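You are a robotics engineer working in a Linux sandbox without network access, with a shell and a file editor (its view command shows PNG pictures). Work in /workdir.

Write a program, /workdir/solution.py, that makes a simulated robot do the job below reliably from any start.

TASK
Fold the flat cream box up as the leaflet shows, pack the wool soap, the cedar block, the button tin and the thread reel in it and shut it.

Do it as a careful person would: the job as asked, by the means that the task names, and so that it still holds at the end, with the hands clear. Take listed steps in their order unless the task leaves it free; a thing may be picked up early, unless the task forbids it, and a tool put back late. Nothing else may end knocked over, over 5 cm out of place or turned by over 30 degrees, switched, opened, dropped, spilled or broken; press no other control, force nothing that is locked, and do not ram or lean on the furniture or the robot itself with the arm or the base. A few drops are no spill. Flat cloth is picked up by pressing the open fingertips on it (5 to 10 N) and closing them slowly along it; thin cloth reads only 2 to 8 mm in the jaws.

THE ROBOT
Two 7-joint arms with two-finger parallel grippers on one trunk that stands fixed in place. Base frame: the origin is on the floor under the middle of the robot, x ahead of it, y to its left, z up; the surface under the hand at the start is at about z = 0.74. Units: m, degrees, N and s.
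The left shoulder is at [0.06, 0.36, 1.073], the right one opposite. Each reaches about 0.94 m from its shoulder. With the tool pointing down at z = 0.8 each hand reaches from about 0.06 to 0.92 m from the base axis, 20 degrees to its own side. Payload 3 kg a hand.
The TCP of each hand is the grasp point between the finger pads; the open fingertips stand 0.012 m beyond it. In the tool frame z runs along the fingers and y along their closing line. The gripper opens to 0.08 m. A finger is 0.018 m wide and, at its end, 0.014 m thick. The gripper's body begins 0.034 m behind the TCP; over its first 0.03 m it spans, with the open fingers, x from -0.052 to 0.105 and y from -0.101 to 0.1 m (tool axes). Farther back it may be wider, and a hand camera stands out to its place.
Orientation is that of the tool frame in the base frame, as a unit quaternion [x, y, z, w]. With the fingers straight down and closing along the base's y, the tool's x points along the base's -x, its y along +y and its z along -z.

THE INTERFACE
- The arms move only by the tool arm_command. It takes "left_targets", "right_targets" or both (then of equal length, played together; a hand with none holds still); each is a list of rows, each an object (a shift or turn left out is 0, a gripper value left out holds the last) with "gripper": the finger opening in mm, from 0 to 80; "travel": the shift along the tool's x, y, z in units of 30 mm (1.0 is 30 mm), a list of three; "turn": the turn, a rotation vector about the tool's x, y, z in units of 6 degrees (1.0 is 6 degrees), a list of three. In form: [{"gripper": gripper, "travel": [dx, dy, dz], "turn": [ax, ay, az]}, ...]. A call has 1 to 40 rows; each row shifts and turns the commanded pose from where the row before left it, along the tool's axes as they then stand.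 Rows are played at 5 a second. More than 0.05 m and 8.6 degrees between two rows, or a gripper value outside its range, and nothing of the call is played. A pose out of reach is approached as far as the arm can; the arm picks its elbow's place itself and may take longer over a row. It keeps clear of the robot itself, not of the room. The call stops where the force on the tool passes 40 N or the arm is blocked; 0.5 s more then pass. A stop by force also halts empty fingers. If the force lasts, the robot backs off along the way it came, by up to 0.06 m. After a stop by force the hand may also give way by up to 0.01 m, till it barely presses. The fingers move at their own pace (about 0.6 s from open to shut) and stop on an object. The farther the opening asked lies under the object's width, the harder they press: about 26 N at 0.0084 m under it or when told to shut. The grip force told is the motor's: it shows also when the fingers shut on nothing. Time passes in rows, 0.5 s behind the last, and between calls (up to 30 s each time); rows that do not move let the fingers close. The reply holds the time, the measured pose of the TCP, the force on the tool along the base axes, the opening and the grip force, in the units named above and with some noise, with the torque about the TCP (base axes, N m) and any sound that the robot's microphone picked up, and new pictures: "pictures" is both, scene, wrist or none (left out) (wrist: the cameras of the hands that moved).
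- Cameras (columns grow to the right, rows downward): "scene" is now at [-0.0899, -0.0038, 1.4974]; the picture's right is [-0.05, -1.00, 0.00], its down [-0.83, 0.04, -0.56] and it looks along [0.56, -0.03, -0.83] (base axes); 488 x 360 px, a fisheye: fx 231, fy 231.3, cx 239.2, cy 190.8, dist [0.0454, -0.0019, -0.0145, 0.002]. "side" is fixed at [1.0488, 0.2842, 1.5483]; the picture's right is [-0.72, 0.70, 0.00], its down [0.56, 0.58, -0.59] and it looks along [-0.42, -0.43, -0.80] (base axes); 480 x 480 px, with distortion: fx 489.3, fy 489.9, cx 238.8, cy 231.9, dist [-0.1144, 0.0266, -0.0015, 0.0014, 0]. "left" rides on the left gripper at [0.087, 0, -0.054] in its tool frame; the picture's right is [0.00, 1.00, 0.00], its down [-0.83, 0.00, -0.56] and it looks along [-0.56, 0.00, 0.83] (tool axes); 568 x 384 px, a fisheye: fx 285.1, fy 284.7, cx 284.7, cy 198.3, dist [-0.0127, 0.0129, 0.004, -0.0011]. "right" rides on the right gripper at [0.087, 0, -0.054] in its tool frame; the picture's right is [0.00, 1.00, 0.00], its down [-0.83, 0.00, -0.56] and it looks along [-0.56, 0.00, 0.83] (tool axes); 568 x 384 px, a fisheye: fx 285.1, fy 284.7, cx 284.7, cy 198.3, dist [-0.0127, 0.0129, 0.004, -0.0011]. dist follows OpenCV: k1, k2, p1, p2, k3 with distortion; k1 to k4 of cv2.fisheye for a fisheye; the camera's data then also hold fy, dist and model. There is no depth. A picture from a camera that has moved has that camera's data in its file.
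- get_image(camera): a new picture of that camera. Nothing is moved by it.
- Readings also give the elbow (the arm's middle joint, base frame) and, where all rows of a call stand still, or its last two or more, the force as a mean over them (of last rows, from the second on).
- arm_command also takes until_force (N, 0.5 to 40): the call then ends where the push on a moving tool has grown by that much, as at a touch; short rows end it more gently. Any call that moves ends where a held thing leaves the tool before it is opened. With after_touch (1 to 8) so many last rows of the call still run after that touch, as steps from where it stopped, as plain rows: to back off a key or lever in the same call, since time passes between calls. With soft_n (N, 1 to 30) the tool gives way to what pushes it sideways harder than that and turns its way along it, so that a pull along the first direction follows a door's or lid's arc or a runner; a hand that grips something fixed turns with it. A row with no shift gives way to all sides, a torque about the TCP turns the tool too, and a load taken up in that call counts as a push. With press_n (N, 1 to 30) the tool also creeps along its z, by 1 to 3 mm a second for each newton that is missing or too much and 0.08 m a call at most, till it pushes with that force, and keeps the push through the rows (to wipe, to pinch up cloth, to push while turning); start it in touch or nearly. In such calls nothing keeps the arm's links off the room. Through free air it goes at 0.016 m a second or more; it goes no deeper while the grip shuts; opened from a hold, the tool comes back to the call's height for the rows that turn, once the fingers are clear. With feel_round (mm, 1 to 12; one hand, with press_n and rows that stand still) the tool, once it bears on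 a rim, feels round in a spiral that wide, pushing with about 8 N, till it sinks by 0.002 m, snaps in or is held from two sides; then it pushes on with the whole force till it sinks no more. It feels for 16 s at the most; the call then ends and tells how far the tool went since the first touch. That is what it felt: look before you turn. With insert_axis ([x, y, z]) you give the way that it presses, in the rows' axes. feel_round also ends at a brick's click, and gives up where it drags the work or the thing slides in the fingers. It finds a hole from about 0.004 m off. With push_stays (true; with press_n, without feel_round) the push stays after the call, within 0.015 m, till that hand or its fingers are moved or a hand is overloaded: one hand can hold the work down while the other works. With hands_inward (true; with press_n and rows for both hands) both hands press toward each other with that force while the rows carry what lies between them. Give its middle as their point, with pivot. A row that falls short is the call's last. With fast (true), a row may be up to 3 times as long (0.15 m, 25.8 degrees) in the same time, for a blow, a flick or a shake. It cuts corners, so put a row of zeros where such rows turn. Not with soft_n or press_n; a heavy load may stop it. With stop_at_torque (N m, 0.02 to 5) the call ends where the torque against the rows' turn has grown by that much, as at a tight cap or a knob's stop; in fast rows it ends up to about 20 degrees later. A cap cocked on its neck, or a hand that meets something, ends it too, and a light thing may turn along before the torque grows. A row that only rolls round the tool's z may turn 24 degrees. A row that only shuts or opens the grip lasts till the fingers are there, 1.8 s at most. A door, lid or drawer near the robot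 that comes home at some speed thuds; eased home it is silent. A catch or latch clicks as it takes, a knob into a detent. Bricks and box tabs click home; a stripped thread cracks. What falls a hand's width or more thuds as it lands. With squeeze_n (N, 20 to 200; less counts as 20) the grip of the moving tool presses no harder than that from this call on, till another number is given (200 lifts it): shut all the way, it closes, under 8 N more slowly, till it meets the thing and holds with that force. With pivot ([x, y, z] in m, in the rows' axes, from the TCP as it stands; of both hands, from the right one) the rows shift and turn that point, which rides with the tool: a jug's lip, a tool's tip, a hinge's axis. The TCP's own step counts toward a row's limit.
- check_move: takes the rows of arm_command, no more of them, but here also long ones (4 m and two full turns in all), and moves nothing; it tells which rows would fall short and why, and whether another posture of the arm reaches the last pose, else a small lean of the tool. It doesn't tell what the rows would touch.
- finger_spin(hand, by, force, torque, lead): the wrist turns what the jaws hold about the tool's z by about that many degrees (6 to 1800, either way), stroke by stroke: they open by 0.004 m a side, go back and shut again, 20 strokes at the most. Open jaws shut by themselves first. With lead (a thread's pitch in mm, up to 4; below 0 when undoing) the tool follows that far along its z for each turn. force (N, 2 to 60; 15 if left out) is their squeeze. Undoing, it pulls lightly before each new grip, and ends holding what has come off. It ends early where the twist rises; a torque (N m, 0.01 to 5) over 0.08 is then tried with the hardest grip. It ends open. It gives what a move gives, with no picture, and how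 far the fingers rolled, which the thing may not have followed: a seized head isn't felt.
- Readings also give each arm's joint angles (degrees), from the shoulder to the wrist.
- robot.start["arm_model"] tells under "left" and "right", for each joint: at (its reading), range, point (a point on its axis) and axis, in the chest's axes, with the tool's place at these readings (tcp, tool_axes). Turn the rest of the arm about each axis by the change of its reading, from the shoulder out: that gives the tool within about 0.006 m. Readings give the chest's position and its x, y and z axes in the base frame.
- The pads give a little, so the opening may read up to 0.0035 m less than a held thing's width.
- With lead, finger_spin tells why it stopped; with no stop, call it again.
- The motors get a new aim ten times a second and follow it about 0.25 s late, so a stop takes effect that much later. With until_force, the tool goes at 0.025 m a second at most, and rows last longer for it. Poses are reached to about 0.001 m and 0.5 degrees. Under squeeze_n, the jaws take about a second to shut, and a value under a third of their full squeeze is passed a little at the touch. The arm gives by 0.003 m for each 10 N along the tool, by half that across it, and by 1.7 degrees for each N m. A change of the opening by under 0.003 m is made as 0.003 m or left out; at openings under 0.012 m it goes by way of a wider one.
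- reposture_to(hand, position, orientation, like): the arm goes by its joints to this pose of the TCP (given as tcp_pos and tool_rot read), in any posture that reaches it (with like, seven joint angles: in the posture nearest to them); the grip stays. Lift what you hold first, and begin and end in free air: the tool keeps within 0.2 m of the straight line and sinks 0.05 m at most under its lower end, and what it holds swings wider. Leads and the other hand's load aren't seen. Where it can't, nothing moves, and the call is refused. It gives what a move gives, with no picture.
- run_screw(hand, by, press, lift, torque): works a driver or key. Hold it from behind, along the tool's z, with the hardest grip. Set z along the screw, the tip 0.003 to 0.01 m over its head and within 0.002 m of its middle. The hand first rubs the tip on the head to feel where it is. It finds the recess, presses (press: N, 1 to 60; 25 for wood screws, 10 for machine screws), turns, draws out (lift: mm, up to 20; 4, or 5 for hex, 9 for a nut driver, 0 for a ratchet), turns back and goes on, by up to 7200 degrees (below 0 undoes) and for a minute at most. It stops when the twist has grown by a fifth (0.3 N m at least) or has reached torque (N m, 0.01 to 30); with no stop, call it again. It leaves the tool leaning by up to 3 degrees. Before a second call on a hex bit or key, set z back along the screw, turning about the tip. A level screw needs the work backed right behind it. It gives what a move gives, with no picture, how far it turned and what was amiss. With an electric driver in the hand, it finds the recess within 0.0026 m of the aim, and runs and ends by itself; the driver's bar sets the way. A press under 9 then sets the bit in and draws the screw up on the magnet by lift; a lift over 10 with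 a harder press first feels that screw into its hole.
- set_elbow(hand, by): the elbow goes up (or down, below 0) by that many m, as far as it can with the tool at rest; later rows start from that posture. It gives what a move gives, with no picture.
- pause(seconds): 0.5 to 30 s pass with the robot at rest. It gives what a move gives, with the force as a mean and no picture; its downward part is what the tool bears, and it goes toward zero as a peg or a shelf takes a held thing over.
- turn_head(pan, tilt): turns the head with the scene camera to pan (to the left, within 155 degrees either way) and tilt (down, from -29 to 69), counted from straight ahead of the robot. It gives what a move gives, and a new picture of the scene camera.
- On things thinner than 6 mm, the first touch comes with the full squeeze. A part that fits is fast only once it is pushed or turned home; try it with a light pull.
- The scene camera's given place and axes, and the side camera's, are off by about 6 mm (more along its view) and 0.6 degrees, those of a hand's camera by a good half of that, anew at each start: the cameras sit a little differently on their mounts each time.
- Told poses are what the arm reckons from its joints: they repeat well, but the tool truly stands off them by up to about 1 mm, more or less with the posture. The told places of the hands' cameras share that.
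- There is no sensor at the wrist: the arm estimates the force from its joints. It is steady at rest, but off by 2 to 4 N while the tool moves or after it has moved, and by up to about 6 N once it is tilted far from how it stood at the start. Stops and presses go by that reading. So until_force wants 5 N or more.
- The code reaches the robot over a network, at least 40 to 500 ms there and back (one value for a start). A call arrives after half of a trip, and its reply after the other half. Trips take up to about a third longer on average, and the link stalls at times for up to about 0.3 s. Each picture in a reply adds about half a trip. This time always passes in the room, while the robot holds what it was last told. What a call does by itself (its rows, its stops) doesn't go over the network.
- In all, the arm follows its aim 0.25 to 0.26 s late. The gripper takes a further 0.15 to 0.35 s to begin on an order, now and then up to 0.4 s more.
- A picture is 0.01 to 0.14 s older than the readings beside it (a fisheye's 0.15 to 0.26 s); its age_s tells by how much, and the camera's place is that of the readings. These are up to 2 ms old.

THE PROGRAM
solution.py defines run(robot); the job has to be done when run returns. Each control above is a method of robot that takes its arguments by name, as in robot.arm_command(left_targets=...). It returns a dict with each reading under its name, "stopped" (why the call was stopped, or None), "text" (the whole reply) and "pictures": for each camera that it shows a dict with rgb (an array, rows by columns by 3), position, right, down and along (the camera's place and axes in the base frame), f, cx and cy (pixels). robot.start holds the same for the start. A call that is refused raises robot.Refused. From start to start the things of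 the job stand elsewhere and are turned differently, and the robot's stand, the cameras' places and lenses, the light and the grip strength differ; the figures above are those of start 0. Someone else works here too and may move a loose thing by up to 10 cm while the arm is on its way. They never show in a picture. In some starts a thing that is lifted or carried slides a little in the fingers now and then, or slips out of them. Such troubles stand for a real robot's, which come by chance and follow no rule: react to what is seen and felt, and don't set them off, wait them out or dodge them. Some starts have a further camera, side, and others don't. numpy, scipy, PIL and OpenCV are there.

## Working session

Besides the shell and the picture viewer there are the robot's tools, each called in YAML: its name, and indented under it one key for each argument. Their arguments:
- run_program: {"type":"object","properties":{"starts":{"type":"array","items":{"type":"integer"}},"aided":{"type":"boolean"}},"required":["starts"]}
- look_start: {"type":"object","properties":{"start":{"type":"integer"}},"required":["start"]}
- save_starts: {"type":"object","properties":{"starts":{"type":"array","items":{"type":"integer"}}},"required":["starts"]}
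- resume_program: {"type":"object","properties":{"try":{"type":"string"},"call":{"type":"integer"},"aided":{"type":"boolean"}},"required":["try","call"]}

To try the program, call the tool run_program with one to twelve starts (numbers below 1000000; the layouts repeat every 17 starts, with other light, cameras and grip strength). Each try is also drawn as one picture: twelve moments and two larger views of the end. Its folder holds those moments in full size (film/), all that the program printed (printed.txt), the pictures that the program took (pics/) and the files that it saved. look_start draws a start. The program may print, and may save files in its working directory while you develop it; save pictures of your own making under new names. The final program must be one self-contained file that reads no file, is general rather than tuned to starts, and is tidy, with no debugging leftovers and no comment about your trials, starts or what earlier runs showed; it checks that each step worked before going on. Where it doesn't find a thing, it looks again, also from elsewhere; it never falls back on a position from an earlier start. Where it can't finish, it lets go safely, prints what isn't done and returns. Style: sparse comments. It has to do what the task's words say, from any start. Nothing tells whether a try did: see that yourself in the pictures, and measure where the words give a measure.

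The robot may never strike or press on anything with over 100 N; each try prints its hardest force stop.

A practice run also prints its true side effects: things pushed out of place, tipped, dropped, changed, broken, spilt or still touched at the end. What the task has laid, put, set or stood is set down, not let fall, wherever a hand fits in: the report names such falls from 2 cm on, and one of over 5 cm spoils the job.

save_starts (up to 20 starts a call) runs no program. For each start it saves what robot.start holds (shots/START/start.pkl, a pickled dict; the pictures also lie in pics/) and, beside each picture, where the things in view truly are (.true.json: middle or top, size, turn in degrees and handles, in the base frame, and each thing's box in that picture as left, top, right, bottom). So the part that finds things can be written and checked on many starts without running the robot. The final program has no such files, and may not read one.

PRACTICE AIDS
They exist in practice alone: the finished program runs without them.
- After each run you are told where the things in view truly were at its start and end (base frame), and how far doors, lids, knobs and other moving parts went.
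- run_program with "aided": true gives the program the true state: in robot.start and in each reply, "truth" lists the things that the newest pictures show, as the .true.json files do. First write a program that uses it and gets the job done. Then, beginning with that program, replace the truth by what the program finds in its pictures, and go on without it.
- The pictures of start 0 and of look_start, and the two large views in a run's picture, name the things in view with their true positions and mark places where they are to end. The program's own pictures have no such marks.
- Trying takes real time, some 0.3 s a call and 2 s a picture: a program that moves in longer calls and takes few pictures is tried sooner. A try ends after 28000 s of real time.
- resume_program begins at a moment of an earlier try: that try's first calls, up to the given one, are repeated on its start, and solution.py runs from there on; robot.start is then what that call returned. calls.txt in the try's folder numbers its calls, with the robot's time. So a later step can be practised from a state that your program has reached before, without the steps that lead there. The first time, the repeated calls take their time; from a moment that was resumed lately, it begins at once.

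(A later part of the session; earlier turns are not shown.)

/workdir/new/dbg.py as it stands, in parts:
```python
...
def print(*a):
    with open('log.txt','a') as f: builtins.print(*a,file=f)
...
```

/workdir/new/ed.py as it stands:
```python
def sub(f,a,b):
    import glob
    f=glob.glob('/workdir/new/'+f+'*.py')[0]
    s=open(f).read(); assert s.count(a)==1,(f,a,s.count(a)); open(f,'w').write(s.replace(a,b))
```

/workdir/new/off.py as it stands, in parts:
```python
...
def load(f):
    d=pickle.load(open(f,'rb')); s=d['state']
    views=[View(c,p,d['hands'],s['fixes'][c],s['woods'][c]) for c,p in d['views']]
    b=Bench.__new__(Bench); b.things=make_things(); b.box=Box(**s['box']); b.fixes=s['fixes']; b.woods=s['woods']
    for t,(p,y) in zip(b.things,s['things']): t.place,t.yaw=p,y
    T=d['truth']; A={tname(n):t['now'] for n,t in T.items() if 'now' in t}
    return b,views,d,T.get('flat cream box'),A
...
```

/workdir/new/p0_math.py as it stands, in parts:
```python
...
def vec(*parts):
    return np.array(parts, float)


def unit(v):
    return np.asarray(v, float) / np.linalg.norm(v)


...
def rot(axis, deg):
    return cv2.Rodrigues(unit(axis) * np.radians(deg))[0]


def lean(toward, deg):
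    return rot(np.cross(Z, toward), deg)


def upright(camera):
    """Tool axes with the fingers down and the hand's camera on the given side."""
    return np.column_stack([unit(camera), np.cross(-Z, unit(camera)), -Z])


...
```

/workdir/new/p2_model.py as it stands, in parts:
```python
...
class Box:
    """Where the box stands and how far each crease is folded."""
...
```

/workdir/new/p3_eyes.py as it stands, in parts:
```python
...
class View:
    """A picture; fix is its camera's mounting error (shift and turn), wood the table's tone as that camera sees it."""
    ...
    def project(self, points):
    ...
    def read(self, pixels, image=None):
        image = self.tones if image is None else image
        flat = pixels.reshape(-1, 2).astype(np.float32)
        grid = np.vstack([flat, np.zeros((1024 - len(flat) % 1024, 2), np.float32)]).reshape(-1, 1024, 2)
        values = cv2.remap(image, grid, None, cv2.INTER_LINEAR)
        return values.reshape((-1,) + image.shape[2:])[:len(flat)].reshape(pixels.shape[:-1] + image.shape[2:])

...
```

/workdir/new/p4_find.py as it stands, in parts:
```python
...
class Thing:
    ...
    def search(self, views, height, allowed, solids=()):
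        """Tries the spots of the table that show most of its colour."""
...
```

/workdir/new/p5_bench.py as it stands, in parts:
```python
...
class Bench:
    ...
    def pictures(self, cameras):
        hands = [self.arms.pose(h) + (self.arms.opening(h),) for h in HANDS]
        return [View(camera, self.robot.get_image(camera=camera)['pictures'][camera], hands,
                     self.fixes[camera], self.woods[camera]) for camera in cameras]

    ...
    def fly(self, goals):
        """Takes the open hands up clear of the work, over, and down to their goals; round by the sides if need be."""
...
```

```bash
cd /workdir/runs/145_start0; tail -3 log.txt | cut -c1-250; ls pics/*.png; cd ..; python3 - <<'E'
import glob,json,numpy as np
o=[]
for f in glob.glob('0[0-2]*/pics/*_[lr]*.json'):
    p=json.load(open(f)); d=np.array([.661,-.431,.873])-p['position']; n=np.linalg.norm(d)
    if d@p['along']/n>.8 and d[1]<0: o.append((round(n,3),f))
print(sorted(o)[:6])
E
```

```text
   NOTE 19 left hand out of reach, approached as far as the arm can: row 5 (row 5: the arm is stretched; short by 0.006 m and 0.0 degrees)
   NOTE 21 left hand out of reach, approached as far as the arm can: row 1 (row 1: the arm is stretched; short by 0.024 m and 1.0 degrees)
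<run_path>.OutOfReach: a pose is out of reach ['drive', 'test', 'fly', 'glide', 'both', 'play', 'play']
pics/000_left.png
pics/000_right.png
pics/000_scene.png
pics/000_side.png
[]
```

```bash
cd /workdir/new; cat > extra.py <<'E'
def test(bench):
    from PIL import Image
    ims=[]
    for y,z,t in ((-250,980,-10),(-215,900,0)):
        c=rot(Z,20)@Y
        try: bench.fly({'right':(vec(330,-400,1150),upright(-Y)),'left':(vec(570,y,z),lean(c,t)@upright(c))})
        except Failed as e: print(e)
        ims.append(bench.pictures(['left'])[0].picture['rgb'][:260,90:480])
    Image.fromarray(cv2.resize(np.vstack(ims),None,fx=2.5,fy=2.5,interpolation=cv2.INTER_CUBIC)).save('leaf.png')
STAGES=[test]
E
./bld test; cp extra.plain extra.py; grep -rn -i "leaflet" /workdir/dev/*.md /workdir/dev/*.txt /workdir/bak/*.md 2>/dev/null | head; ls /workdir/pics | head
```

```text
(no output)
```

run_program:
  starts: [7]
  aided: true

```text
start 7: the program ran to its end; ended at 35 s after 22 calls; force stops 0; side effects: none; picture: runs/146_start7/film.png
truly, at the start (base frame, m): flat cream box middle [0.593, 0.107, 0.741], turned -180.0 degrees; wool soap middle [0.833, -0.011, 0.749], turned 116.0 degrees; flat cream box inside top [0.593, 0.105, 0.743], turned -180.0 degrees; cedar block middle [0.814, 0.106, 0.749], turned -40.0 degrees; button tin middle [0.41, 0.187, 0.749], turned -52.0 degrees; thread reel middle [0.399, -0.024, 0.75], turned 178.0 degrees; flat cream box right front ear middle [0.491, 0.194, 0.741], turned to 0.0 degrees (shut 90.0, open 0.0); flat cream box inner wall middle [0.592, 0.239, 0.741], turned to -0.0 degrees (shut 90.0, open 0.0); flat cream box wall top middle [0.592, 0.216, 0.741], turned to -0.0 degrees (shut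 90.0, open 0.0); flat cream box front wall middle [0.592, 0.193, 0.741], turned to -0.0 degrees (shut 90.0, open 0.0); flat cream box right side middle [0.491, 0.106, 0.741], turned to 0.0 degrees (shut 90.0, open 0.0); box leaflet middle [0.584, -0.37, 0.873], turned -174.0 degrees; flat cream box right back ear middle [0.492, 0.021, 0.741], turned to 0.0 degrees (shut 90.0, open 0.0); flat cream box left front ear middle [0.693, 0.195, 0.741], turned to 0.0 degrees (shut 90.0, open 0.0); flat cream box lid flap middle [0.595, -0.137, 0.741], turned to 0.0 degrees (shut 90.0, open 0.0); flat cream box back wall middle [0.593, 0.021, 0.741], turned to -0.0 degrees (shut 90.0, open 0.0)
truly, at the end (base frame, m): flat cream box middle [0.593, 0.107, 0.741], turned -180.0 degrees; wool soap middle [0.833, -0.011, 0.749], turned 116.0 degrees; flat cream box inside top [0.593, 0.105, 0.743], turned -180.0 degrees; cedar block middle [0.814, 0.106, 0.749], turned -40.0 degrees; button tin middle [0.41, 0.187, 0.749], turned -52.0 degrees; thread reel middle [0.399, -0.024, 0.75], turned 178.0 degrees; box leaflet middle [0.584, -0.37, 0.873], turned -174.0 degrees; flat cream box lid flap middle [0.595, -0.137, 0.741], turned to 0.0 degrees (shut 90.0, open 0.0); flat cream box lid middle [0.594, -0.06, 0.741], turned to -0.0 degrees (shut 90.0, open 0.0); flat cream box right lid wing middle [0.503, -0.063, 0.741], turned to 0.0 degrees (shut 90.0, open 0.0); flat cream box left lid wing middle [0.685, -0.062, 0.741], turned to 0.0 degrees (shut 90.0, open 0.0); flat cream box back wall middle [0.593, 0.021, 0.741], turned to -0.0 degrees (shut 90.0, open 0.0); flat cream box right back ear middle [0.492, 0.021, 0.741], turned to 0.0 degrees (shut 90.0, open 0.0);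 flat cream box left back ear middle [0.694, 0.022, 0.741], turned to 0.0 degrees (shut 90.0, open 0.0); flat cream box right side middle [0.491, 0.106, 0.741], turned to 0.0 degrees (shut 90.0, open 0.0); flat cream box left side middle [0.694, 0.108, 0.741], turned to 0.0 degrees (shut 90.0, open 0.0)
truly, parts that move: flat cream box right front ear turns from 90 (shut) to 0 (open) degrees: 0 at the start, 0 to 0 on the way, 0 at the end; flat cream box inner wall turns from 90 (shut) to 0 (open) degrees: -0 at the start, -0 to -0 on the way, -0 at the end; flat cream box wall top turns from 90 (shut) to 0 (open) degrees: -0 at the start, -0 to -0 on the way, -0 at the end; flat cream box front wall turns from 90 (shut) to 0 (open) degrees: -0 at the start, -0 to -0 on the way, -0 at the end; flat cream box right side turns from 90 (shut) to 0 (open) degrees: 0 at the start, 0 to 0 on the way, 0 at the end; flat cream box right back ear turns from 90 (shut) to 0 (open) degrees: 0 at the start, 0 to 0 on the way, 0 at the end; flat cream box left front ear turns from 90 (shut) to 0 (open) degrees: 0 at the start, 0 to 0 on the way, 0 at the end; flat cream box lid flap turns from 90 (shut) to 0 (open) degrees: 0 at the start, 0 to 0 on the way, 0 at the end
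```

View /workdir/runs/146_start7/leaf.png

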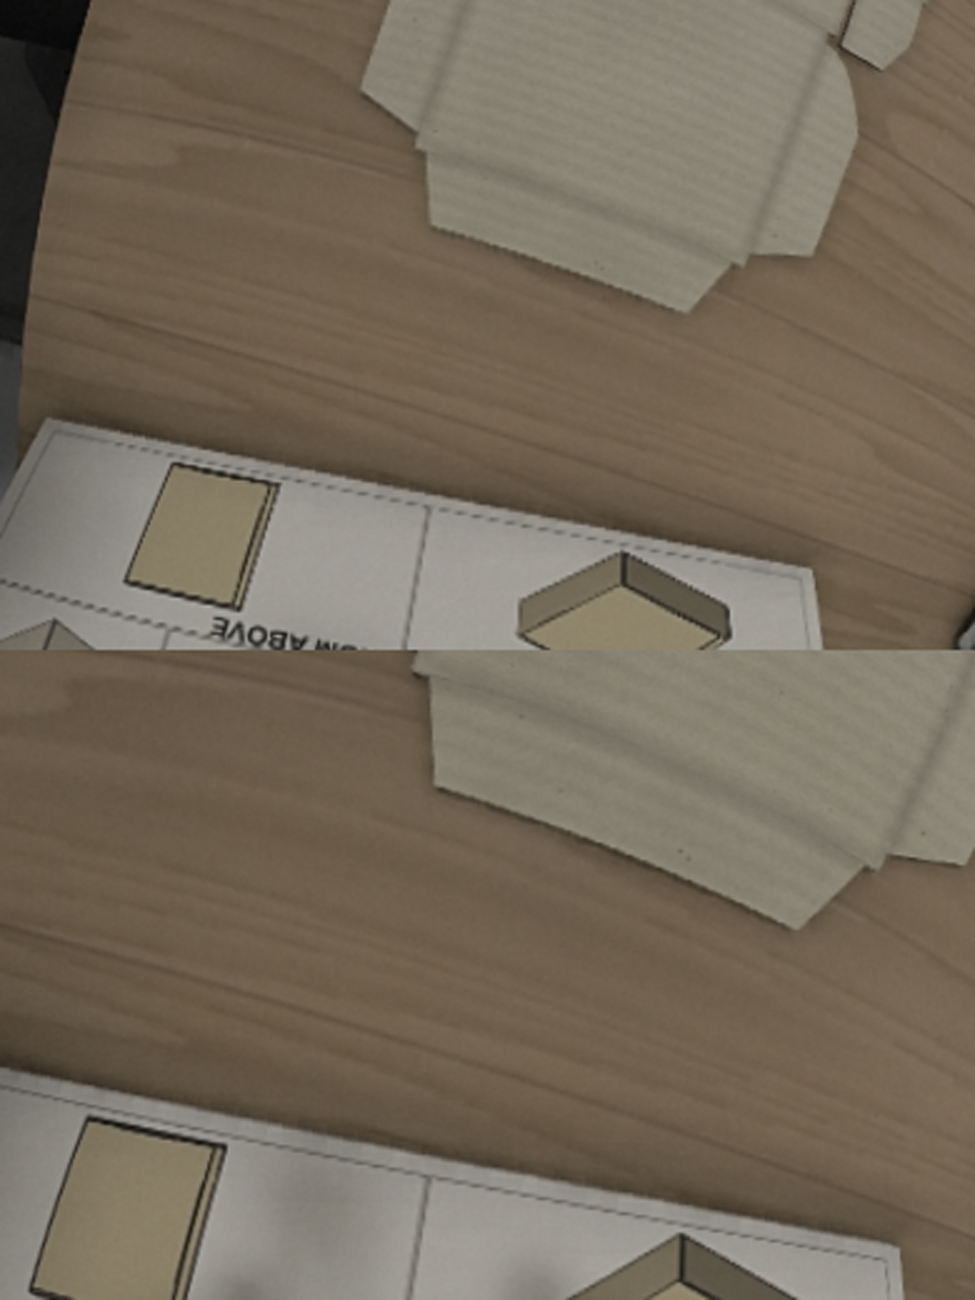

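```bash
cd /workdir; python3 - <<'E'
import glob,json,numpy as np,cv2,re
exec(open('new/off.py').read())
from PIL import Image
L={0:(661,-431,-180),1:(614,-450,-171),5:(647,-451,-179),6:(616,-431,-165),7:(584,-370,-174),8:(549,-414,-173),9:(619,-488,-172),10:(654,-546,-171),11:(560,-425,179),13:(630,-469,-176),14:(590,-488,173),15:(641,-350,168)}
o=[]
for f in glob.glob('shots/*/pics/*[te].json')+glob.glob('runs/14*/pics/*[t].json')+glob.glob('runs/12[34]*/pics/*t.json'):
    if 'true' in f: continue
    k=int(re.search(r'(\d+)/pics',f)[1])%17
    if k not in L: continue
    p=json.load(open(f)); 
    if len(p['dist'])!=4: continue
    x,y,a=L[k]; R=rot(Z,a-180); u=R@-X; v=R@unit((0,.5,-1)); c=vec(x,y,873)
    g=c+np.linspace(-165,165,9)[None,:,None]*u+np.linspace(-150,70,9)[:,None,None]*v
    V=View.__new__(View); V.picture=p; V.fix=np.zeros(6); V.told=vec(p['right'],p['down'],p['along'])
    px=V.project(g); ok=((px>(20,0))&(px<(548,330))).all(-1)
    area=np.abs(np.linalg.det(np.stack([np.gradient(px,axis=0),np.gradient(px,axis=1)],-1)))
    o.append((float((np.sqrt(area)*ok).mean()*ok.mean()),f,c,u,v,V))
o.sort(key=lambda t:-t[0]); ims=[]
for s,f,c,u,v,V in [o[0],o[3]]:
    g=c+np.linspace(-190,190,660)[None,:,None]*u+np.linspace(-180,170,610)[:,None,None]*v
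    im=cv2.remap(np.array(Image.open(f[:-4]+'png').convert('RGB')),V.project(g).astype(np.float32),None,cv2.INTER_CUBIC); ims.append(im); print(s,f)
Image.fromarray(np.hstack(ims)).save('/tmp/leaf2.png')
E
```

```text
19.052207121591398 runs/123_start76/pics/000_right.json
17.007259621443545 runs/124_start102/pics/000_right.json
```

View /tmp/leaf2.png

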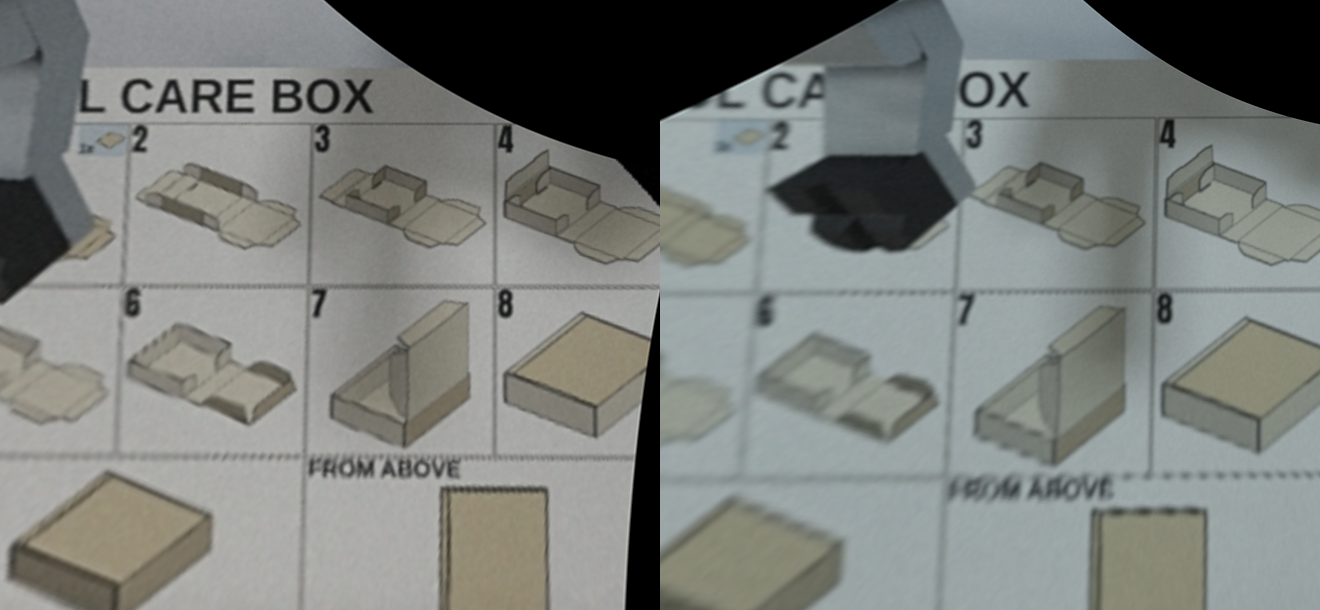

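```bash
cd /workdir/new; python3 - <<'E' && ./fin && cp ../solution.py final_v3.py
from ed import sub
sub('p5',"Box((620, -20, 740), 180), None, None","Box(SEARCH_CENTRE, 180), None, None")
sub('p5',"WIDE_FIT = ","SEARCH_CENTRE = vec(620, -20, 740)\nWIDE_FIT = ")
E
```

```text
unused: ['__init__', '_']
fit_box {'fix'}
action {'count'}
1955 lines; longest 134 ; triple blanks 0
[]
```

run_program:
  starts: [121,122,123,132,135,140,151,991,992,995,996,997]

```text
start 121: the program ran to its end; ended at 989 s after 521 calls; force stops 0; side effects: none; picture: runs/147_start121/film.png
truly, at the start (base frame, m): flat cream box middle [0.574, 0.049, 0.741], turned -166.0 degrees; wool soap middle [0.779, -0.116, 0.749], turned -115.0 degrees; flat cream box inside top [0.574, 0.048, 0.743], turned -166.0 degrees; cedar block middle [0.876, 0.096, 0.749], turned 6.0 degrees; button tin middle [0.393, -0.112, 0.749], turned -81.0 degrees; thread reel middle [0.385, 0.127, 0.75], turned 25.0 degrees; flat cream box inner wall middle [0.542, 0.177, 0.741], turned to 0.0 degrees (shut 90.0, open 0.0); flat cream box wall top middle [0.548, 0.155, 0.741], turned to -0.0 degrees (shut 90.0, open 0.0); flat cream box front wall middle [0.553, 0.133, 0.741], turned to -0.0 degrees (shut 90.0, open 0.0); flat cream box left front ear middle [0.651, 0.158, 0.741], turned to -0.0 degrees (shut 90.0, open 0.0); flat cream box right front ear middle [0.455, 0.11, 0.741], turned to -0.0 degrees (shut 90.0, open 0.0); flat cream box lid flap middle [0.633, -0.187, 0.741], turned to 0.0 degrees (shut 90.0, open 0.0); flat cream box lid middle [0.614, -0.113, 0.741], turned to -0.0 degrees (shut 90.0, open 0.0); box leaflet middle [0.567, -0.4, 0.873], turned 168.0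 degrees; flat cream box left side middle [0.672, 0.074, 0.741], turned to 0.0 degrees (shut 90.0, open 0.0); flat cream box left lid wing middle [0.704, -0.093, 0.741], turned to 0.0 degrees (shut 90.0, open 0.0)
truly, at the end (base frame, m): flat cream box middle [0.576, 0.113, 0.741], turned -178.0 degrees; wool soap middle [0.541, 0.12, 0.752], turned 2.0 degrees; flat cream box inside top [0.576, 0.111, 0.743], turned -178.0 degrees; cedar block middle [0.612, 0.128, 0.752], turned 3.0 degrees; button tin middle [0.609, 0.079, 0.752], turned -79.0 degrees; thread reel middle [0.546, 0.076, 0.753], turned -32.0 degrees; box leaflet middle [0.567, -0.4, 0.873], turned 168.0 degrees; flat cream box wall top middle [0.574, 0.176, 0.781], turned to 80.9 degrees (shut 90.0, open 0.0); flat cream box front wall middle [0.573, 0.18, 0.761], turned to 89.3 degrees (shut 90.0, open 0.0); flat cream box lid flap middle [0.574, 0.168, 0.767], turned to 86.4 degrees (shut 90.0, open 0.0); flat cream box left front ear middle [0.631, 0.179, 0.761], turned to 89.5 degrees (shut 90.0, open 0.0); flat cream box inner wall middle [0.574, 0.173, 0.762], turned to 97.9 degrees (shut 90.0, open 0.0); flat cream box right front ear middle [0.517, 0.174, 0.76], turned to 89.5 degrees (shut 90.0, open 0.0); flat cream box lid middle [0.577, 0.106, 0.781], turned to 92.7 degrees (shut 90.0, open 0.0); flat cream box left lid wing middle [0.652, 0.112, 0.767], turned to 94.6 degrees (shut 90.0, open 0.0); flat cream box left side middle [0.658, 0.116, 0.761], turned to 88.8 degrees (shut 90.0, open 0.0)
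truly, parts that move: flat cream box inner wall turns from 90 (shut) to 0 (open) degrees: 0 at the start, -0.5 to 99.7 on the way, 97.9 at the end; flat cream box wall top turns from 90 (shut) to 0 (open) degrees: -0 at the start, -0.8 to 98.9 on the way, 80.9 at the end; flat cream box front wall turns from 90 (shut) to 0 (open) degrees: -0 at the start, -0 to 90.7 on the way, 89.3 at the end; flat cream box left front ear turns from 90 (shut) to 0 (open) degrees: -0 at the start, -36.5 to 156.9 on the way, 89.5 at the end; flat cream box right front ear turns from 90 (shut) to 0 (open) degrees: -0 at the start, -57.6 to 156 on the way, 89.5 at the end; flat cream box lid flap turns from 90 (shut) to 0 (open) degrees: 0 at the start, 0 to 100 on the way, 86.4 at the end; flat cream box lid turns from 90 (shut) to 0 (open) degrees: -0 at the start, -0 to 92.7 on the way, 92.7 at the end; flat cream box left side turns from 90 (shut) to 0 (open) degrees: 0 at the start, 0 to 148.4 on the way, 88.8 at the end

start 122: the program ran to its end; ended at 1051 s after 557 calls; force stops 2, the hardest at 40 N; side effects: none; picture: runs/147_start122/film.png
truly, at the start (base frame, m): flat cream box middle [0.524, -0.079, 0.741], turned 169.0 degrees; wool soap middle [0.826, -0.003, 0.749], turned -10.0 degrees; flat cream box inside top [0.524, -0.081, 0.743], turned 169.0 degrees; cedar block middle [0.705, -0.22, 0.749], turned 149.0 degrees; button tin middle [0.36, -0.013, 0.749], turned -80.0 degrees; thread reel middle [0.336, -0.148, 0.75], turned 123.0 degrees; flat cream box left lid wing middle [0.58, -0.264, 0.741], turned to 0.0 degrees (shut 90.0, open 0.0); flat cream box lid middle [0.491, -0.243, 0.741], turned to -0.0 degrees (shut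 90.0, open 0.0); flat cream box lid flap middle [0.476, -0.318, 0.741], turned to 0.0 degrees (shut 90.0, open 0.0); flat cream box left back ear middle [0.606, -0.183, 0.741], turned to 0.0 degrees (shut 90.0, open 0.0); flat cream box back wall middle [0.507, -0.164, 0.741], turned to -0.0 degrees (shut 90.0, open 0.0); flat cream box inner wall middle [0.55, 0.05, 0.741], turned to 0.0 degrees (shut 90.0, open 0.0); flat cream box right lid wing middle [0.401, -0.228, 0.741], turned to 0.0 degrees (shut 90.0, open 0.0); flat cream box wall top middle [0.545, 0.028, 0.741], turned to -0.0 degrees (shut 90.0, open 0.0); flat cream box left side middle [0.623, -0.099, 0.741], turned to 0.0 degrees (shut 90.0, open 0.0); flat cream box right back ear middle [0.408, -0.143, 0.741], turned to 0.0 degrees (shut 90.0, open 0.0)
truly, at the end (base frame, m): flat cream box middle [0.587, 0.012, 0.741], turned -179.0 degrees; wool soap middle [0.55, 0.018, 0.752], turned 2.0 degrees; flat cream box inside top [0.587, 0.011, 0.743], turned -179.0 degrees; cedar block middle [0.622, 0.024, 0.752], turned -178.0 degrees; button tin middle [0.619, -0.021, 0.752], turned -78.0 degrees; thread reel middle [0.555, -0.024, 0.753], turned 124.0 degrees; box leaflet middle [0.577, -0.581, 0.873], turned 179.0 degrees; flat cream box wall top middle [0.586, 0.076, 0.781], turned to 79.9 degrees (shut 90.0, open 0.0); flat cream box front wall middle [0.586, 0.079, 0.761], turned to 89.3 degrees (shut 90.0, open 0.0); flat cream box left front ear middle [0.643, 0.077, 0.761], turned to 89.5 degrees (shut 90.0, open 0.0); flat cream box lid flap middle [0.586, 0.067, 0.766], turned to 86.3 degrees (shut 90.0, open 0.0); flat cream box inner wall middle [0.586, 0.072, 0.762], turned to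 98.9 degrees (shut 90.0, open 0.0); flat cream box right front ear middle [0.529, 0.074, 0.761], turned to 89.5 degrees (shut 90.0, open 0.0); flat cream box back wall middle [0.589, -0.056, 0.761], turned to 86.7 degrees (shut 90.0, open 0.0)
truly, parts that move: flat cream box left lid wing turns from 90 (shut) to 0 (open) degrees: 0 at the start, 0 to 161.8 on the way, 95.7 at the end; flat cream box lid turns from 90 (shut) to 0 (open) degrees: -0 at the start, -0 to 92.8 on the way, 92.8 at the end; flat cream box lid flap turns from 90 (shut) to 0 (open) degrees: 0 at the start, 0 to 106.1 on the way, 86.3 at the end; flat cream box left back ear turns from 90 (shut) to 0 (open) degrees: 0 at the start, -28.3 to 152.6 on the way, 89.2 at the end; flat cream box back wall turns from 90 (shut) to 0 (open) degrees: -0 at the start, -0.1 to 90.6 on the way, 86.7 at the end; flat cream box inner wall turns from 90 (shut) to 0 (open) degrees: 0 at the start, -0.2 to 108.3 on the way, 98.9 at the end; flat cream box right lid wing turns from 90 (shut) to 0 (open) degrees: 0 at the start, 0 to 157.1 on the way, 93 at the end; flat cream box wall top turns from 90 (shut) to 0 (open) degrees: -0 at the start, -0.6 to 98.9 on the way, 79.9 at the end
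folding the right side: stopped in row 10 (left hand): the force on the tool passed its limit at 40 N (the readings are from after the stop); the commanded pose is now the measured one
folding the right wing: stopped in row 10 (right hand): the force on the tool passed its limit at 40 N (the readings are from after the stop); the commanded pose is now the measured one

start 123: the program ran to its end; ended at 1096 s after 611 calls; force stops 0; side effects: none; picture: runs/147_start123/film.png
truly, at the start (base frame, m): flat cream box middle [0.627, 0.084, 0.741], turned -8.0 degrees; wool soap middle [0.792, -0.119, 0.749], turned 122.0 degrees; flat cream box inside top [0.628, 0.086, 0.743], turned -8.0 degrees; cedar block middle [0.829, 0.187, 0.749], turned -78.0 degrees; button tin middle [0.454, 0.202, 0.749], turned -39.0 degrees; thread reel middle [0.449, 0.06, 0.75], turned -165.0 degrees; flat cream box left lid wing middle [0.562, 0.265, 0.741], turned to 0.0 degrees (shut 90.0, open 0.0); flat cream box left back ear middle [0.54, 0.183, 0.741], turned to 0.0 degrees (shut 90.0, open 0.0); flat cream box lid middle [0.652, 0.249, 0.741], turned to -0.0 degrees (shut 90.0, open 0.0); flat cream box left side middle [0.527, 0.099, 0.741], turned to 0.0 degrees (shut 90.0, open 0.0); flat cream box lid flap middle [0.663, 0.325, 0.741], turned to -0.0 degrees (shut 90.0, open 0.0); flat cream box back wall middle [0.64, 0.169, 0.741], turned to -0.0 degrees (shut 90.0, open 0.0); flat cream box inner wall middle [0.608, -0.046, 0.741], turned to 0.0 degrees (shut 90.0, open 0.0); flat cream box wall top middle [0.611, -0.024, 0.741], turned to 0.0 degrees (shut 90.0, open 0.0); flat cream box left front ear middle [0.515, 0.012, 0.741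], turned to 0.0 degrees (shut 90.0, open 0.0); flat cream box front wall middle [0.615, -0.001, 0.741], turned to -0.0 degrees (shut 90.0, open 0.0)
truly, at the end (base frame, m): flat cream box middle [0.619, 0.025, 0.741], turned -1.0 degrees; wool soap middle [0.656, 0.017, 0.752], turned 179.0 degrees; flat cream box inside top [0.619, 0.026, 0.743], turned -1.0 degrees; cedar block middle [0.582, 0.015, 0.752], turned 179.0 degrees; button tin middle [0.589, 0.06, 0.752], turned -43.0 degrees; thread reel middle [0.651, 0.06, 0.753], turned -136.0 degrees; box leaflet middle [0.708, -0.378, 0.873], turned 167.0 degrees; flat cream box back wall middle [0.62, 0.092, 0.761], turned to 86.7 degrees (shut 90.0, open 0.0); flat cream box left back ear middle [0.561, 0.089, 0.761], turned to 89.3 degrees (shut 90.0, open 0.0); flat cream box right back ear middle [0.679, 0.087, 0.761], turned to 89.2 degrees (shut 90.0, open 0.0); flat cream box wall top middle [0.618, -0.039, 0.781], turned to 80.3 degrees (shut 90.0, open 0.0)
truly, parts that move: flat cream box left lid wing turns from 90 (shut) to 0 (open) degrees: 0 at the start, 0 to 158.7 on the way, 93.5 at the end; flat cream box left back ear turns from 90 (shut) to 0 (open) degrees: 0 at the start, -49.3 to 156.1 on the way, 89.3 at the end; flat cream box lid turns from 90 (shut) to 0 (open) degrees: -0 at the start, -0 to 93.4 on the way, 93.4 at the end; flat cream box left side turns from 90 (shut) to 0 (open) degrees: 0 at the start, 0 to 151.7 on the way, 90 at the end; flat cream box lid flap turns from 90 (shut) to 0 (open) degrees: -0 at the start, -0.2 to 99.5 on the way, 85.8 at the end; flat cream box back wall turns from 90 (shut) to 0 (open) degrees: -0 at the start, -0.1 to 90.6 on the way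, 86.7 at the end; flat cream box inner wall turns from 90 (shut) to 0 (open) degrees: 0 at the start, 0 to 108.7 on the way, 98.5 at the end; flat cream box wall top turns from 90 (shut) to 0 (open) degrees: 0 at the start, -0.4 to 98.5 on the way, 80.3 at the end
button tin: nothing in the fingers

start 132: the program ran to its end; ended at 957 s after 551 calls; force stops 0; side effects: none; picture: runs/147_start132/film.png
truly, at the start (base frame, m): flat cream box middle [0.659, 0.004, 0.741], turned -172.0 degrees; wool soap middle [0.873, -0.105, 0.749], turned 100.0 degrees; flat cream box inside top [0.66, 0.002, 0.743], turned -172.0 degrees; cedar block middle [0.862, 0.055, 0.749], turned -151.0 degrees; button tin middle [0.529, 0.156, 0.749], turned -141.0 degrees; thread reel middle [0.451, 0.157, 0.75], turned -153.0 degrees; flat cream box right lid wing middle [0.591, -0.177, 0.741], turned to 0.0 degrees (shut 90.0, open 0.0); flat cream box right back ear middle [0.571, -0.094, 0.741], turned to 0.0 degrees (shut 90.0, open 0.0); flat cream box lid middle [0.682, -0.162, 0.741], turned to -0.0 degrees (shut 90.0, open 0.0); flat cream box lid flap middle [0.692, -0.238, 0.741], turned to 0.0 degrees (shut 90.0, open 0.0); flat cream box right side middle [0.559, -0.01, 0.741], turned to 0.0 degrees (shut 90.0, open 0.0); flat cream box back wall middle [0.671, -0.082, 0.741], turned to -0.0 degrees (shut 90.0, open 0.0); flat cream box inner wall middle [0.642, 0.134, 0.741], turned to 0.0 degrees (shut 90.0, open 0.0); flat cream box right front ear middle [0.548, 0.077, 0.741], turned to -0.0 degrees (shut 90.0, open 0.0); box leaflet middle [0.63, -0.469, 0.873], turned -176.0 degrees; flat cream box wall top middle [0.645, 0.112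, 0.741], turned to -0.0 degrees (shut 90.0, open 0.0)
truly, at the end (base frame, m): flat cream box middle [0.623, 0.052, 0.741], turned -179.0 degrees; wool soap middle [0.588, 0.059, 0.752], turned 1.0 degrees; flat cream box inside top [0.623, 0.051, 0.743], turned -179.0 degrees; cedar block middle [0.66, 0.064, 0.752], turned -179.0 degrees; button tin middle [0.654, 0.02, 0.752], turned -110.0 degrees; thread reel middle [0.591, 0.016, 0.753], turned -152.0 degrees; box leaflet middle [0.63, -0.469, 0.873], turned -176.0 degrees; flat cream box wall top middle [0.622, 0.116, 0.781], turned to 80.3 degrees (shut 90.0, open 0.0); flat cream box front wall middle [0.622, 0.119, 0.761], turned to 89.3 degrees (shut 90.0, open 0.0); flat cream box lid flap middle [0.622, 0.108, 0.766], turned to 86.2 degrees (shut 90.0, open 0.0); flat cream box inner wall middle [0.622, 0.112, 0.762], turned to 98.5 degrees (shut 90.0, open 0.0); flat cream box right front ear middle [0.564, 0.115, 0.761], turned to 89.5 degrees (shut 90.0, open 0.0); flat cream box left front ear middle [0.679, 0.117, 0.761], turned to 89.5 degrees (shut 90.0, open 0.0); flat cream box lid middle [0.623, 0.045, 0.781], turned to 93.0 degrees (shut 90.0, open 0.0)
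truly, parts that move: flat cream box right lid wing turns from 90 (shut) to 0 (open) degrees: 0 at the start, 0 to 159.8 on the way, 94.2 at the end; flat cream box right back ear turns from 90 (shut) to 0 (open) degrees: 0 at the start, -42.5 to 155.1 on the way, 89.2 at the end; flat cream box lid turns from 90 (shut) to 0 (open) degrees: -0 at the start, -0 to 93 on the way, 93 at the end; flat cream box lid flap turns from 90 (shut) to 0 (open) degrees: 0 at the start, 0 to 97.4 on the way, 86.2 at the end; flat cream box right side turns from 90 (shut) to 0 (open) degrees: 0 at the start, 0 to 149.9 on the way, 88.9 at the end; flat cream box back wall turns from 90 (shut) to 0 (open) degrees: -0 at the start, -0.1 to 90.6 on the way, 86.7 at the end; flat cream box inner wall turns from 90 (shut) to 0 (open) degrees: 0 at the start, 0 to 107.7 on the way, 98.5 at the end; flat cream box right front ear turns from 90 (shut) to 0 (open) degrees: -0 at the start, -42.5 to 158.2 on the way, 89.5 at the end

start 135: the program ran to its end; ended at 1139 s after 667 calls; force stops 3, the hardest at 40 N; side effects: none; picture: runs/147_start135/film.png
truly, at the start (base frame, m): flat cream box middle [0.567, 0.008, 0.741], turned -179.0 degrees; wool soap middle [0.74, 0.134, 0.749], turned 75.0 degrees; flat cream box inside top [0.567, 0.006, 0.743], turned -179.0 degrees; cedar block middle [0.742, -0.042, 0.749], turned -28.0 degrees; button tin middle [0.409, 0.18, 0.749], turned 114.0 degrees; thread reel middle [0.373, -0.077, 0.75], turned -69.0 degrees; flat cream box left lid wing middle [0.662, -0.16, 0.741], turned to 0.0 degrees (shut 90.0, open 0.0); box leaflet middle [0.586, -0.394, 0.873], turned 169.0 degrees; flat cream box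 lid middle [0.571, -0.159, 0.741], turned to -0.0 degrees (shut 90.0, open 0.0); flat cream box lid flap middle [0.573, -0.236, 0.741], turned to 0.0 degrees (shut 90.0, open 0.0); flat cream box left back ear middle [0.67, -0.075, 0.741], turned to 0.0 degrees (shut 90.0, open 0.0); flat cream box back wall middle [0.569, -0.079, 0.741], turned to -0.0 degrees (shut 90.0, open 0.0); flat cream box right lid wing middle [0.48, -0.164, 0.741], turned to 0.0 degrees (shut 90.0, open 0.0); flat cream box left side middle [0.668, 0.01, 0.741], turned to 0.0 degrees (shut 90.0, open 0.0); flat cream box inner wall middle [0.564, 0.139, 0.741], turned to 0.0 degrees (shut 90.0, open 0.0); flat cream box wall top middle [0.565, 0.117, 0.741], turned to -0.0 degrees (shut 90.0, open 0.0)
truly, at the end (base frame, m): flat cream box middle [0.585, 0.125, 0.741], turned -175.0 degrees; wool soap middle [0.549, 0.129, 0.752], turned 6.0 degrees; flat cream box inside top [0.585, 0.124, 0.743], turned -175.0 degrees; cedar block middle [0.62, 0.138, 0.752], turned 6.0 degrees; button tin middle [0.619, 0.092, 0.752], turned 119.0 degrees; thread reel middle [0.555, 0.087, 0.753], turned -64.0 degrees; box leaflet middle [0.586, -0.394, 0.873], turned 169.0 degrees; flat cream box lid flap middle [0.588, 0.081, 0.896], turned to 57.2 degrees (shut 90.0, open 0.0); flat cream box wall top middle [0.579, 0.189, 0.781], turned to 80.5 degrees (shut 90.0, open 0.0); flat cream box front wall middle [0.579, 0.192, 0.761], turned to 89.3 degrees (shut 90.0, open 0.0); flat cream box left front ear middle [0.636, 0.193, 0.761], turned to 89.5 degrees (shut 90.0, open 0.0); flat cream box inner wall middle [0.579, 0.185, 0.762], turned to 98.3 degrees (shut 90.0, open 0.0); flat cream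 box right front ear middle [0.522, 0.184, 0.76], turned to 89.5 degrees (shut 90.0, open 0.0); flat cream box left lid wing middle [0.666, 0.072, 0.83], turned to 93.1 degrees (shut 90.0, open 0.0); flat cream box lid middle [0.591, 0.051, 0.832], turned to 53.3 degrees (shut 90.0, open 0.0); flat cream box right lid wing middle [0.514, 0.059, 0.83], turned to 95.1 degrees (shut 90.0, open 0.0)
truly, parts that move: flat cream box left lid wing turns from 90 (shut) to 0 (open) degrees: 0 at the start, 0 to 162 on the way, 93.1 at the end; flat cream box lid turns from 90 (shut) to 0 (open) degrees: -0 at the start, -0 to 88.9 on the way, 53.3 at the end; flat cream box lid flap turns from 90 (shut) to 0 (open) degrees: 0 at the start, 0 to 100.8 on the way, 57.2 at the end; flat cream box left back ear turns from 90 (shut) to 0 (open) degrees: 0 at the start, -37.5 to 154.9 on the way, 88.2 at the end; flat cream box back wall turns from 90 (shut) to 0 (open) degrees: -0 at the start, -0.1 to 90.6 on the way, 51.5 at the end; flat cream box right lid wing turns from 90 (shut) to 0 (open) degrees: 0 at the start, 0 to 161.3 on the way, 95.1 at the end; flat cream box left side turns from 90 (shut) to 0 (open) degrees: 0 at the start, 0 to 148.7 on the way, 89.6 at the end; flat cream box inner wall turns from 90 (shut) to 0 (open) degrees: 0 at the start, -0.9 to 108.6 on the way, 98.3 at the end
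folding the right wing: stopped in row 10 (right hand): the force on the tool passed its limit at 40 N (the readings are from after the stop); the commanded pose is now the measured one
shutting the lid: the rim is not under the fingers
shutting the lid: stopped in row 3 (right hand): the force on the tool passed its limit at 40 N (the readings are from after the stop); the commanded pose is now the measured one
shutting the lid: stopped in row 3 (right hand): the force on the tool passed its limit at 40 N (the readings are from after the stop); the commanded pose is now the measured one
Stopped: shutting the lid did not work. Not done: shutting the lid.

start 140: the program ran to its end; ended at 1019 s after 597 calls; force stops 0; side effects: none; picture: runs/147_start140/film.png
truly, at the start (base frame, m): flat cream box middle [0.627, 0.084, 0.741], turned -8.0 degrees; wool soap middle [0.792, -0.119, 0.749], turned 122.0 degrees; flat cream box inside top [0.628, 0.086, 0.743], turned -8.0 degrees; cedar block middle [0.829, 0.187, 0.749], turned -78.0 degrees; button tin middle [0.454, 0.202, 0.749], turned -39.0 degrees; thread reel middle [0.449, 0.06, 0.75], turned -165.0 degrees; flat cream box left lid wing middle [0.562, 0.265, 0.741], turned to 0.0 degrees (shut 90.0, open 0.0); flat cream box lid flap middle [0.663, 0.325, 0.741], turned to -0.0 degrees (shut 90.0, open 0.0); flat cream box lid middle [0.652, 0.249, 0.741], turned to -0.0 degrees (shut 90.0, open 0.0); flat cream box left back ear middle [0.54, 0.183, 0.741], turned to 0.0 degrees (shut 90.0, open 0.0); flat cream box inner wall middle [0.608, -0.046, 0.741], turned to 0.0 degrees (shut 90.0, open 0.0); flat cream box back wall middle [0.64, 0.169, 0.741], turned to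 -0.0 degrees (shut 90.0, open 0.0); flat cream box wall top middle [0.611, -0.024, 0.741], turned to 0.0 degrees (shut 90.0, open 0.0); flat cream box right lid wing middle [0.743, 0.238, 0.741], turned to 0.0 degrees (shut 90.0, open 0.0); flat cream box left front ear middle [0.515, 0.012, 0.741], turned to 0.0 degrees (shut 90.0, open 0.0); flat cream box front wall middle [0.615, -0.001, 0.741], turned to -0.0 degrees (shut 90.0, open 0.0)
truly, at the end (base frame, m): flat cream box middle [0.619, 0.029, 0.741], turned 0.0 degrees; wool soap middle [0.656, 0.021, 0.752], turned 178.0 degrees; flat cream box inside top [0.619, 0.031, 0.743], turned 0.0 degrees; cedar block middle [0.581, 0.019, 0.752], turned 180.0 degrees; button tin middle [0.589, 0.064, 0.752], turned -40.0 degrees; thread reel middle [0.651, 0.065, 0.753], turned 165.0 degrees; box leaflet middle [0.708, -0.378, 0.873], turned 167.0 degrees; flat cream box back wall middle [0.62, 0.097, 0.761], turned to 86.7 degrees (shut 90.0, open 0.0); flat cream box left back ear middle [0.56, 0.093, 0.761], turned to 89.2 degrees (shut 90.0, open 0.0); flat cream box right back ear middle [0.679, 0.092, 0.761], turned to 89.2 degrees (shut 90.0, open 0.0); flat cream box lid middle [0.62, 0.036, 0.781], turned to 92.5 degrees (shut 90.0, open 0.0); flat cream box wall top middle [0.619, -0.034, 0.781], turned to 80.4 degrees (shut 90.0, open 0.0)
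truly, parts that move: flat cream box left lid wing turns from 90 (shut) to 0 (open) degrees: 0 at the start, 0 to 157.7 on the way, 93.5 at the end; flat cream box lid flap turns from 90 (shut) to 0 (open) degrees: -0 at the start, -1.2 to 103.5 on the way, 86.5 at the end; flat cream box lid turns from 90 (shut) to 0 (open) degrees: -0 at the start, -0.1 to 92.5 on the way, 92.5 at the end; flat cream box left back ear turns from 90 (shut) to 0 (open) degrees: 0 at the start, -37 to 155.2 on the way, 89.2 at the end; flat cream box inner wall turns from 90 (shut) to 0 (open) degrees: 0 at the start, -0.1 to 108.3 on the way, 98.4 at the end; flat cream box back wall turns from 90 (shut) to 0 (open) degrees: -0 at the start, -0.1 to 90.6 on the way, 86.7 at the end; flat cream box wall top turns from 90 (shut) to 0 (open) degrees: 0 at the start, -0.4 to 98.5 on the way, 80.4 at the end; flat cream box right lid wing turns from 90 (shut) to 0 (open) degrees: 0 at the start, 0 to 163.1 on the way, 96.6 at the end
cedar block: nothing in the fingers
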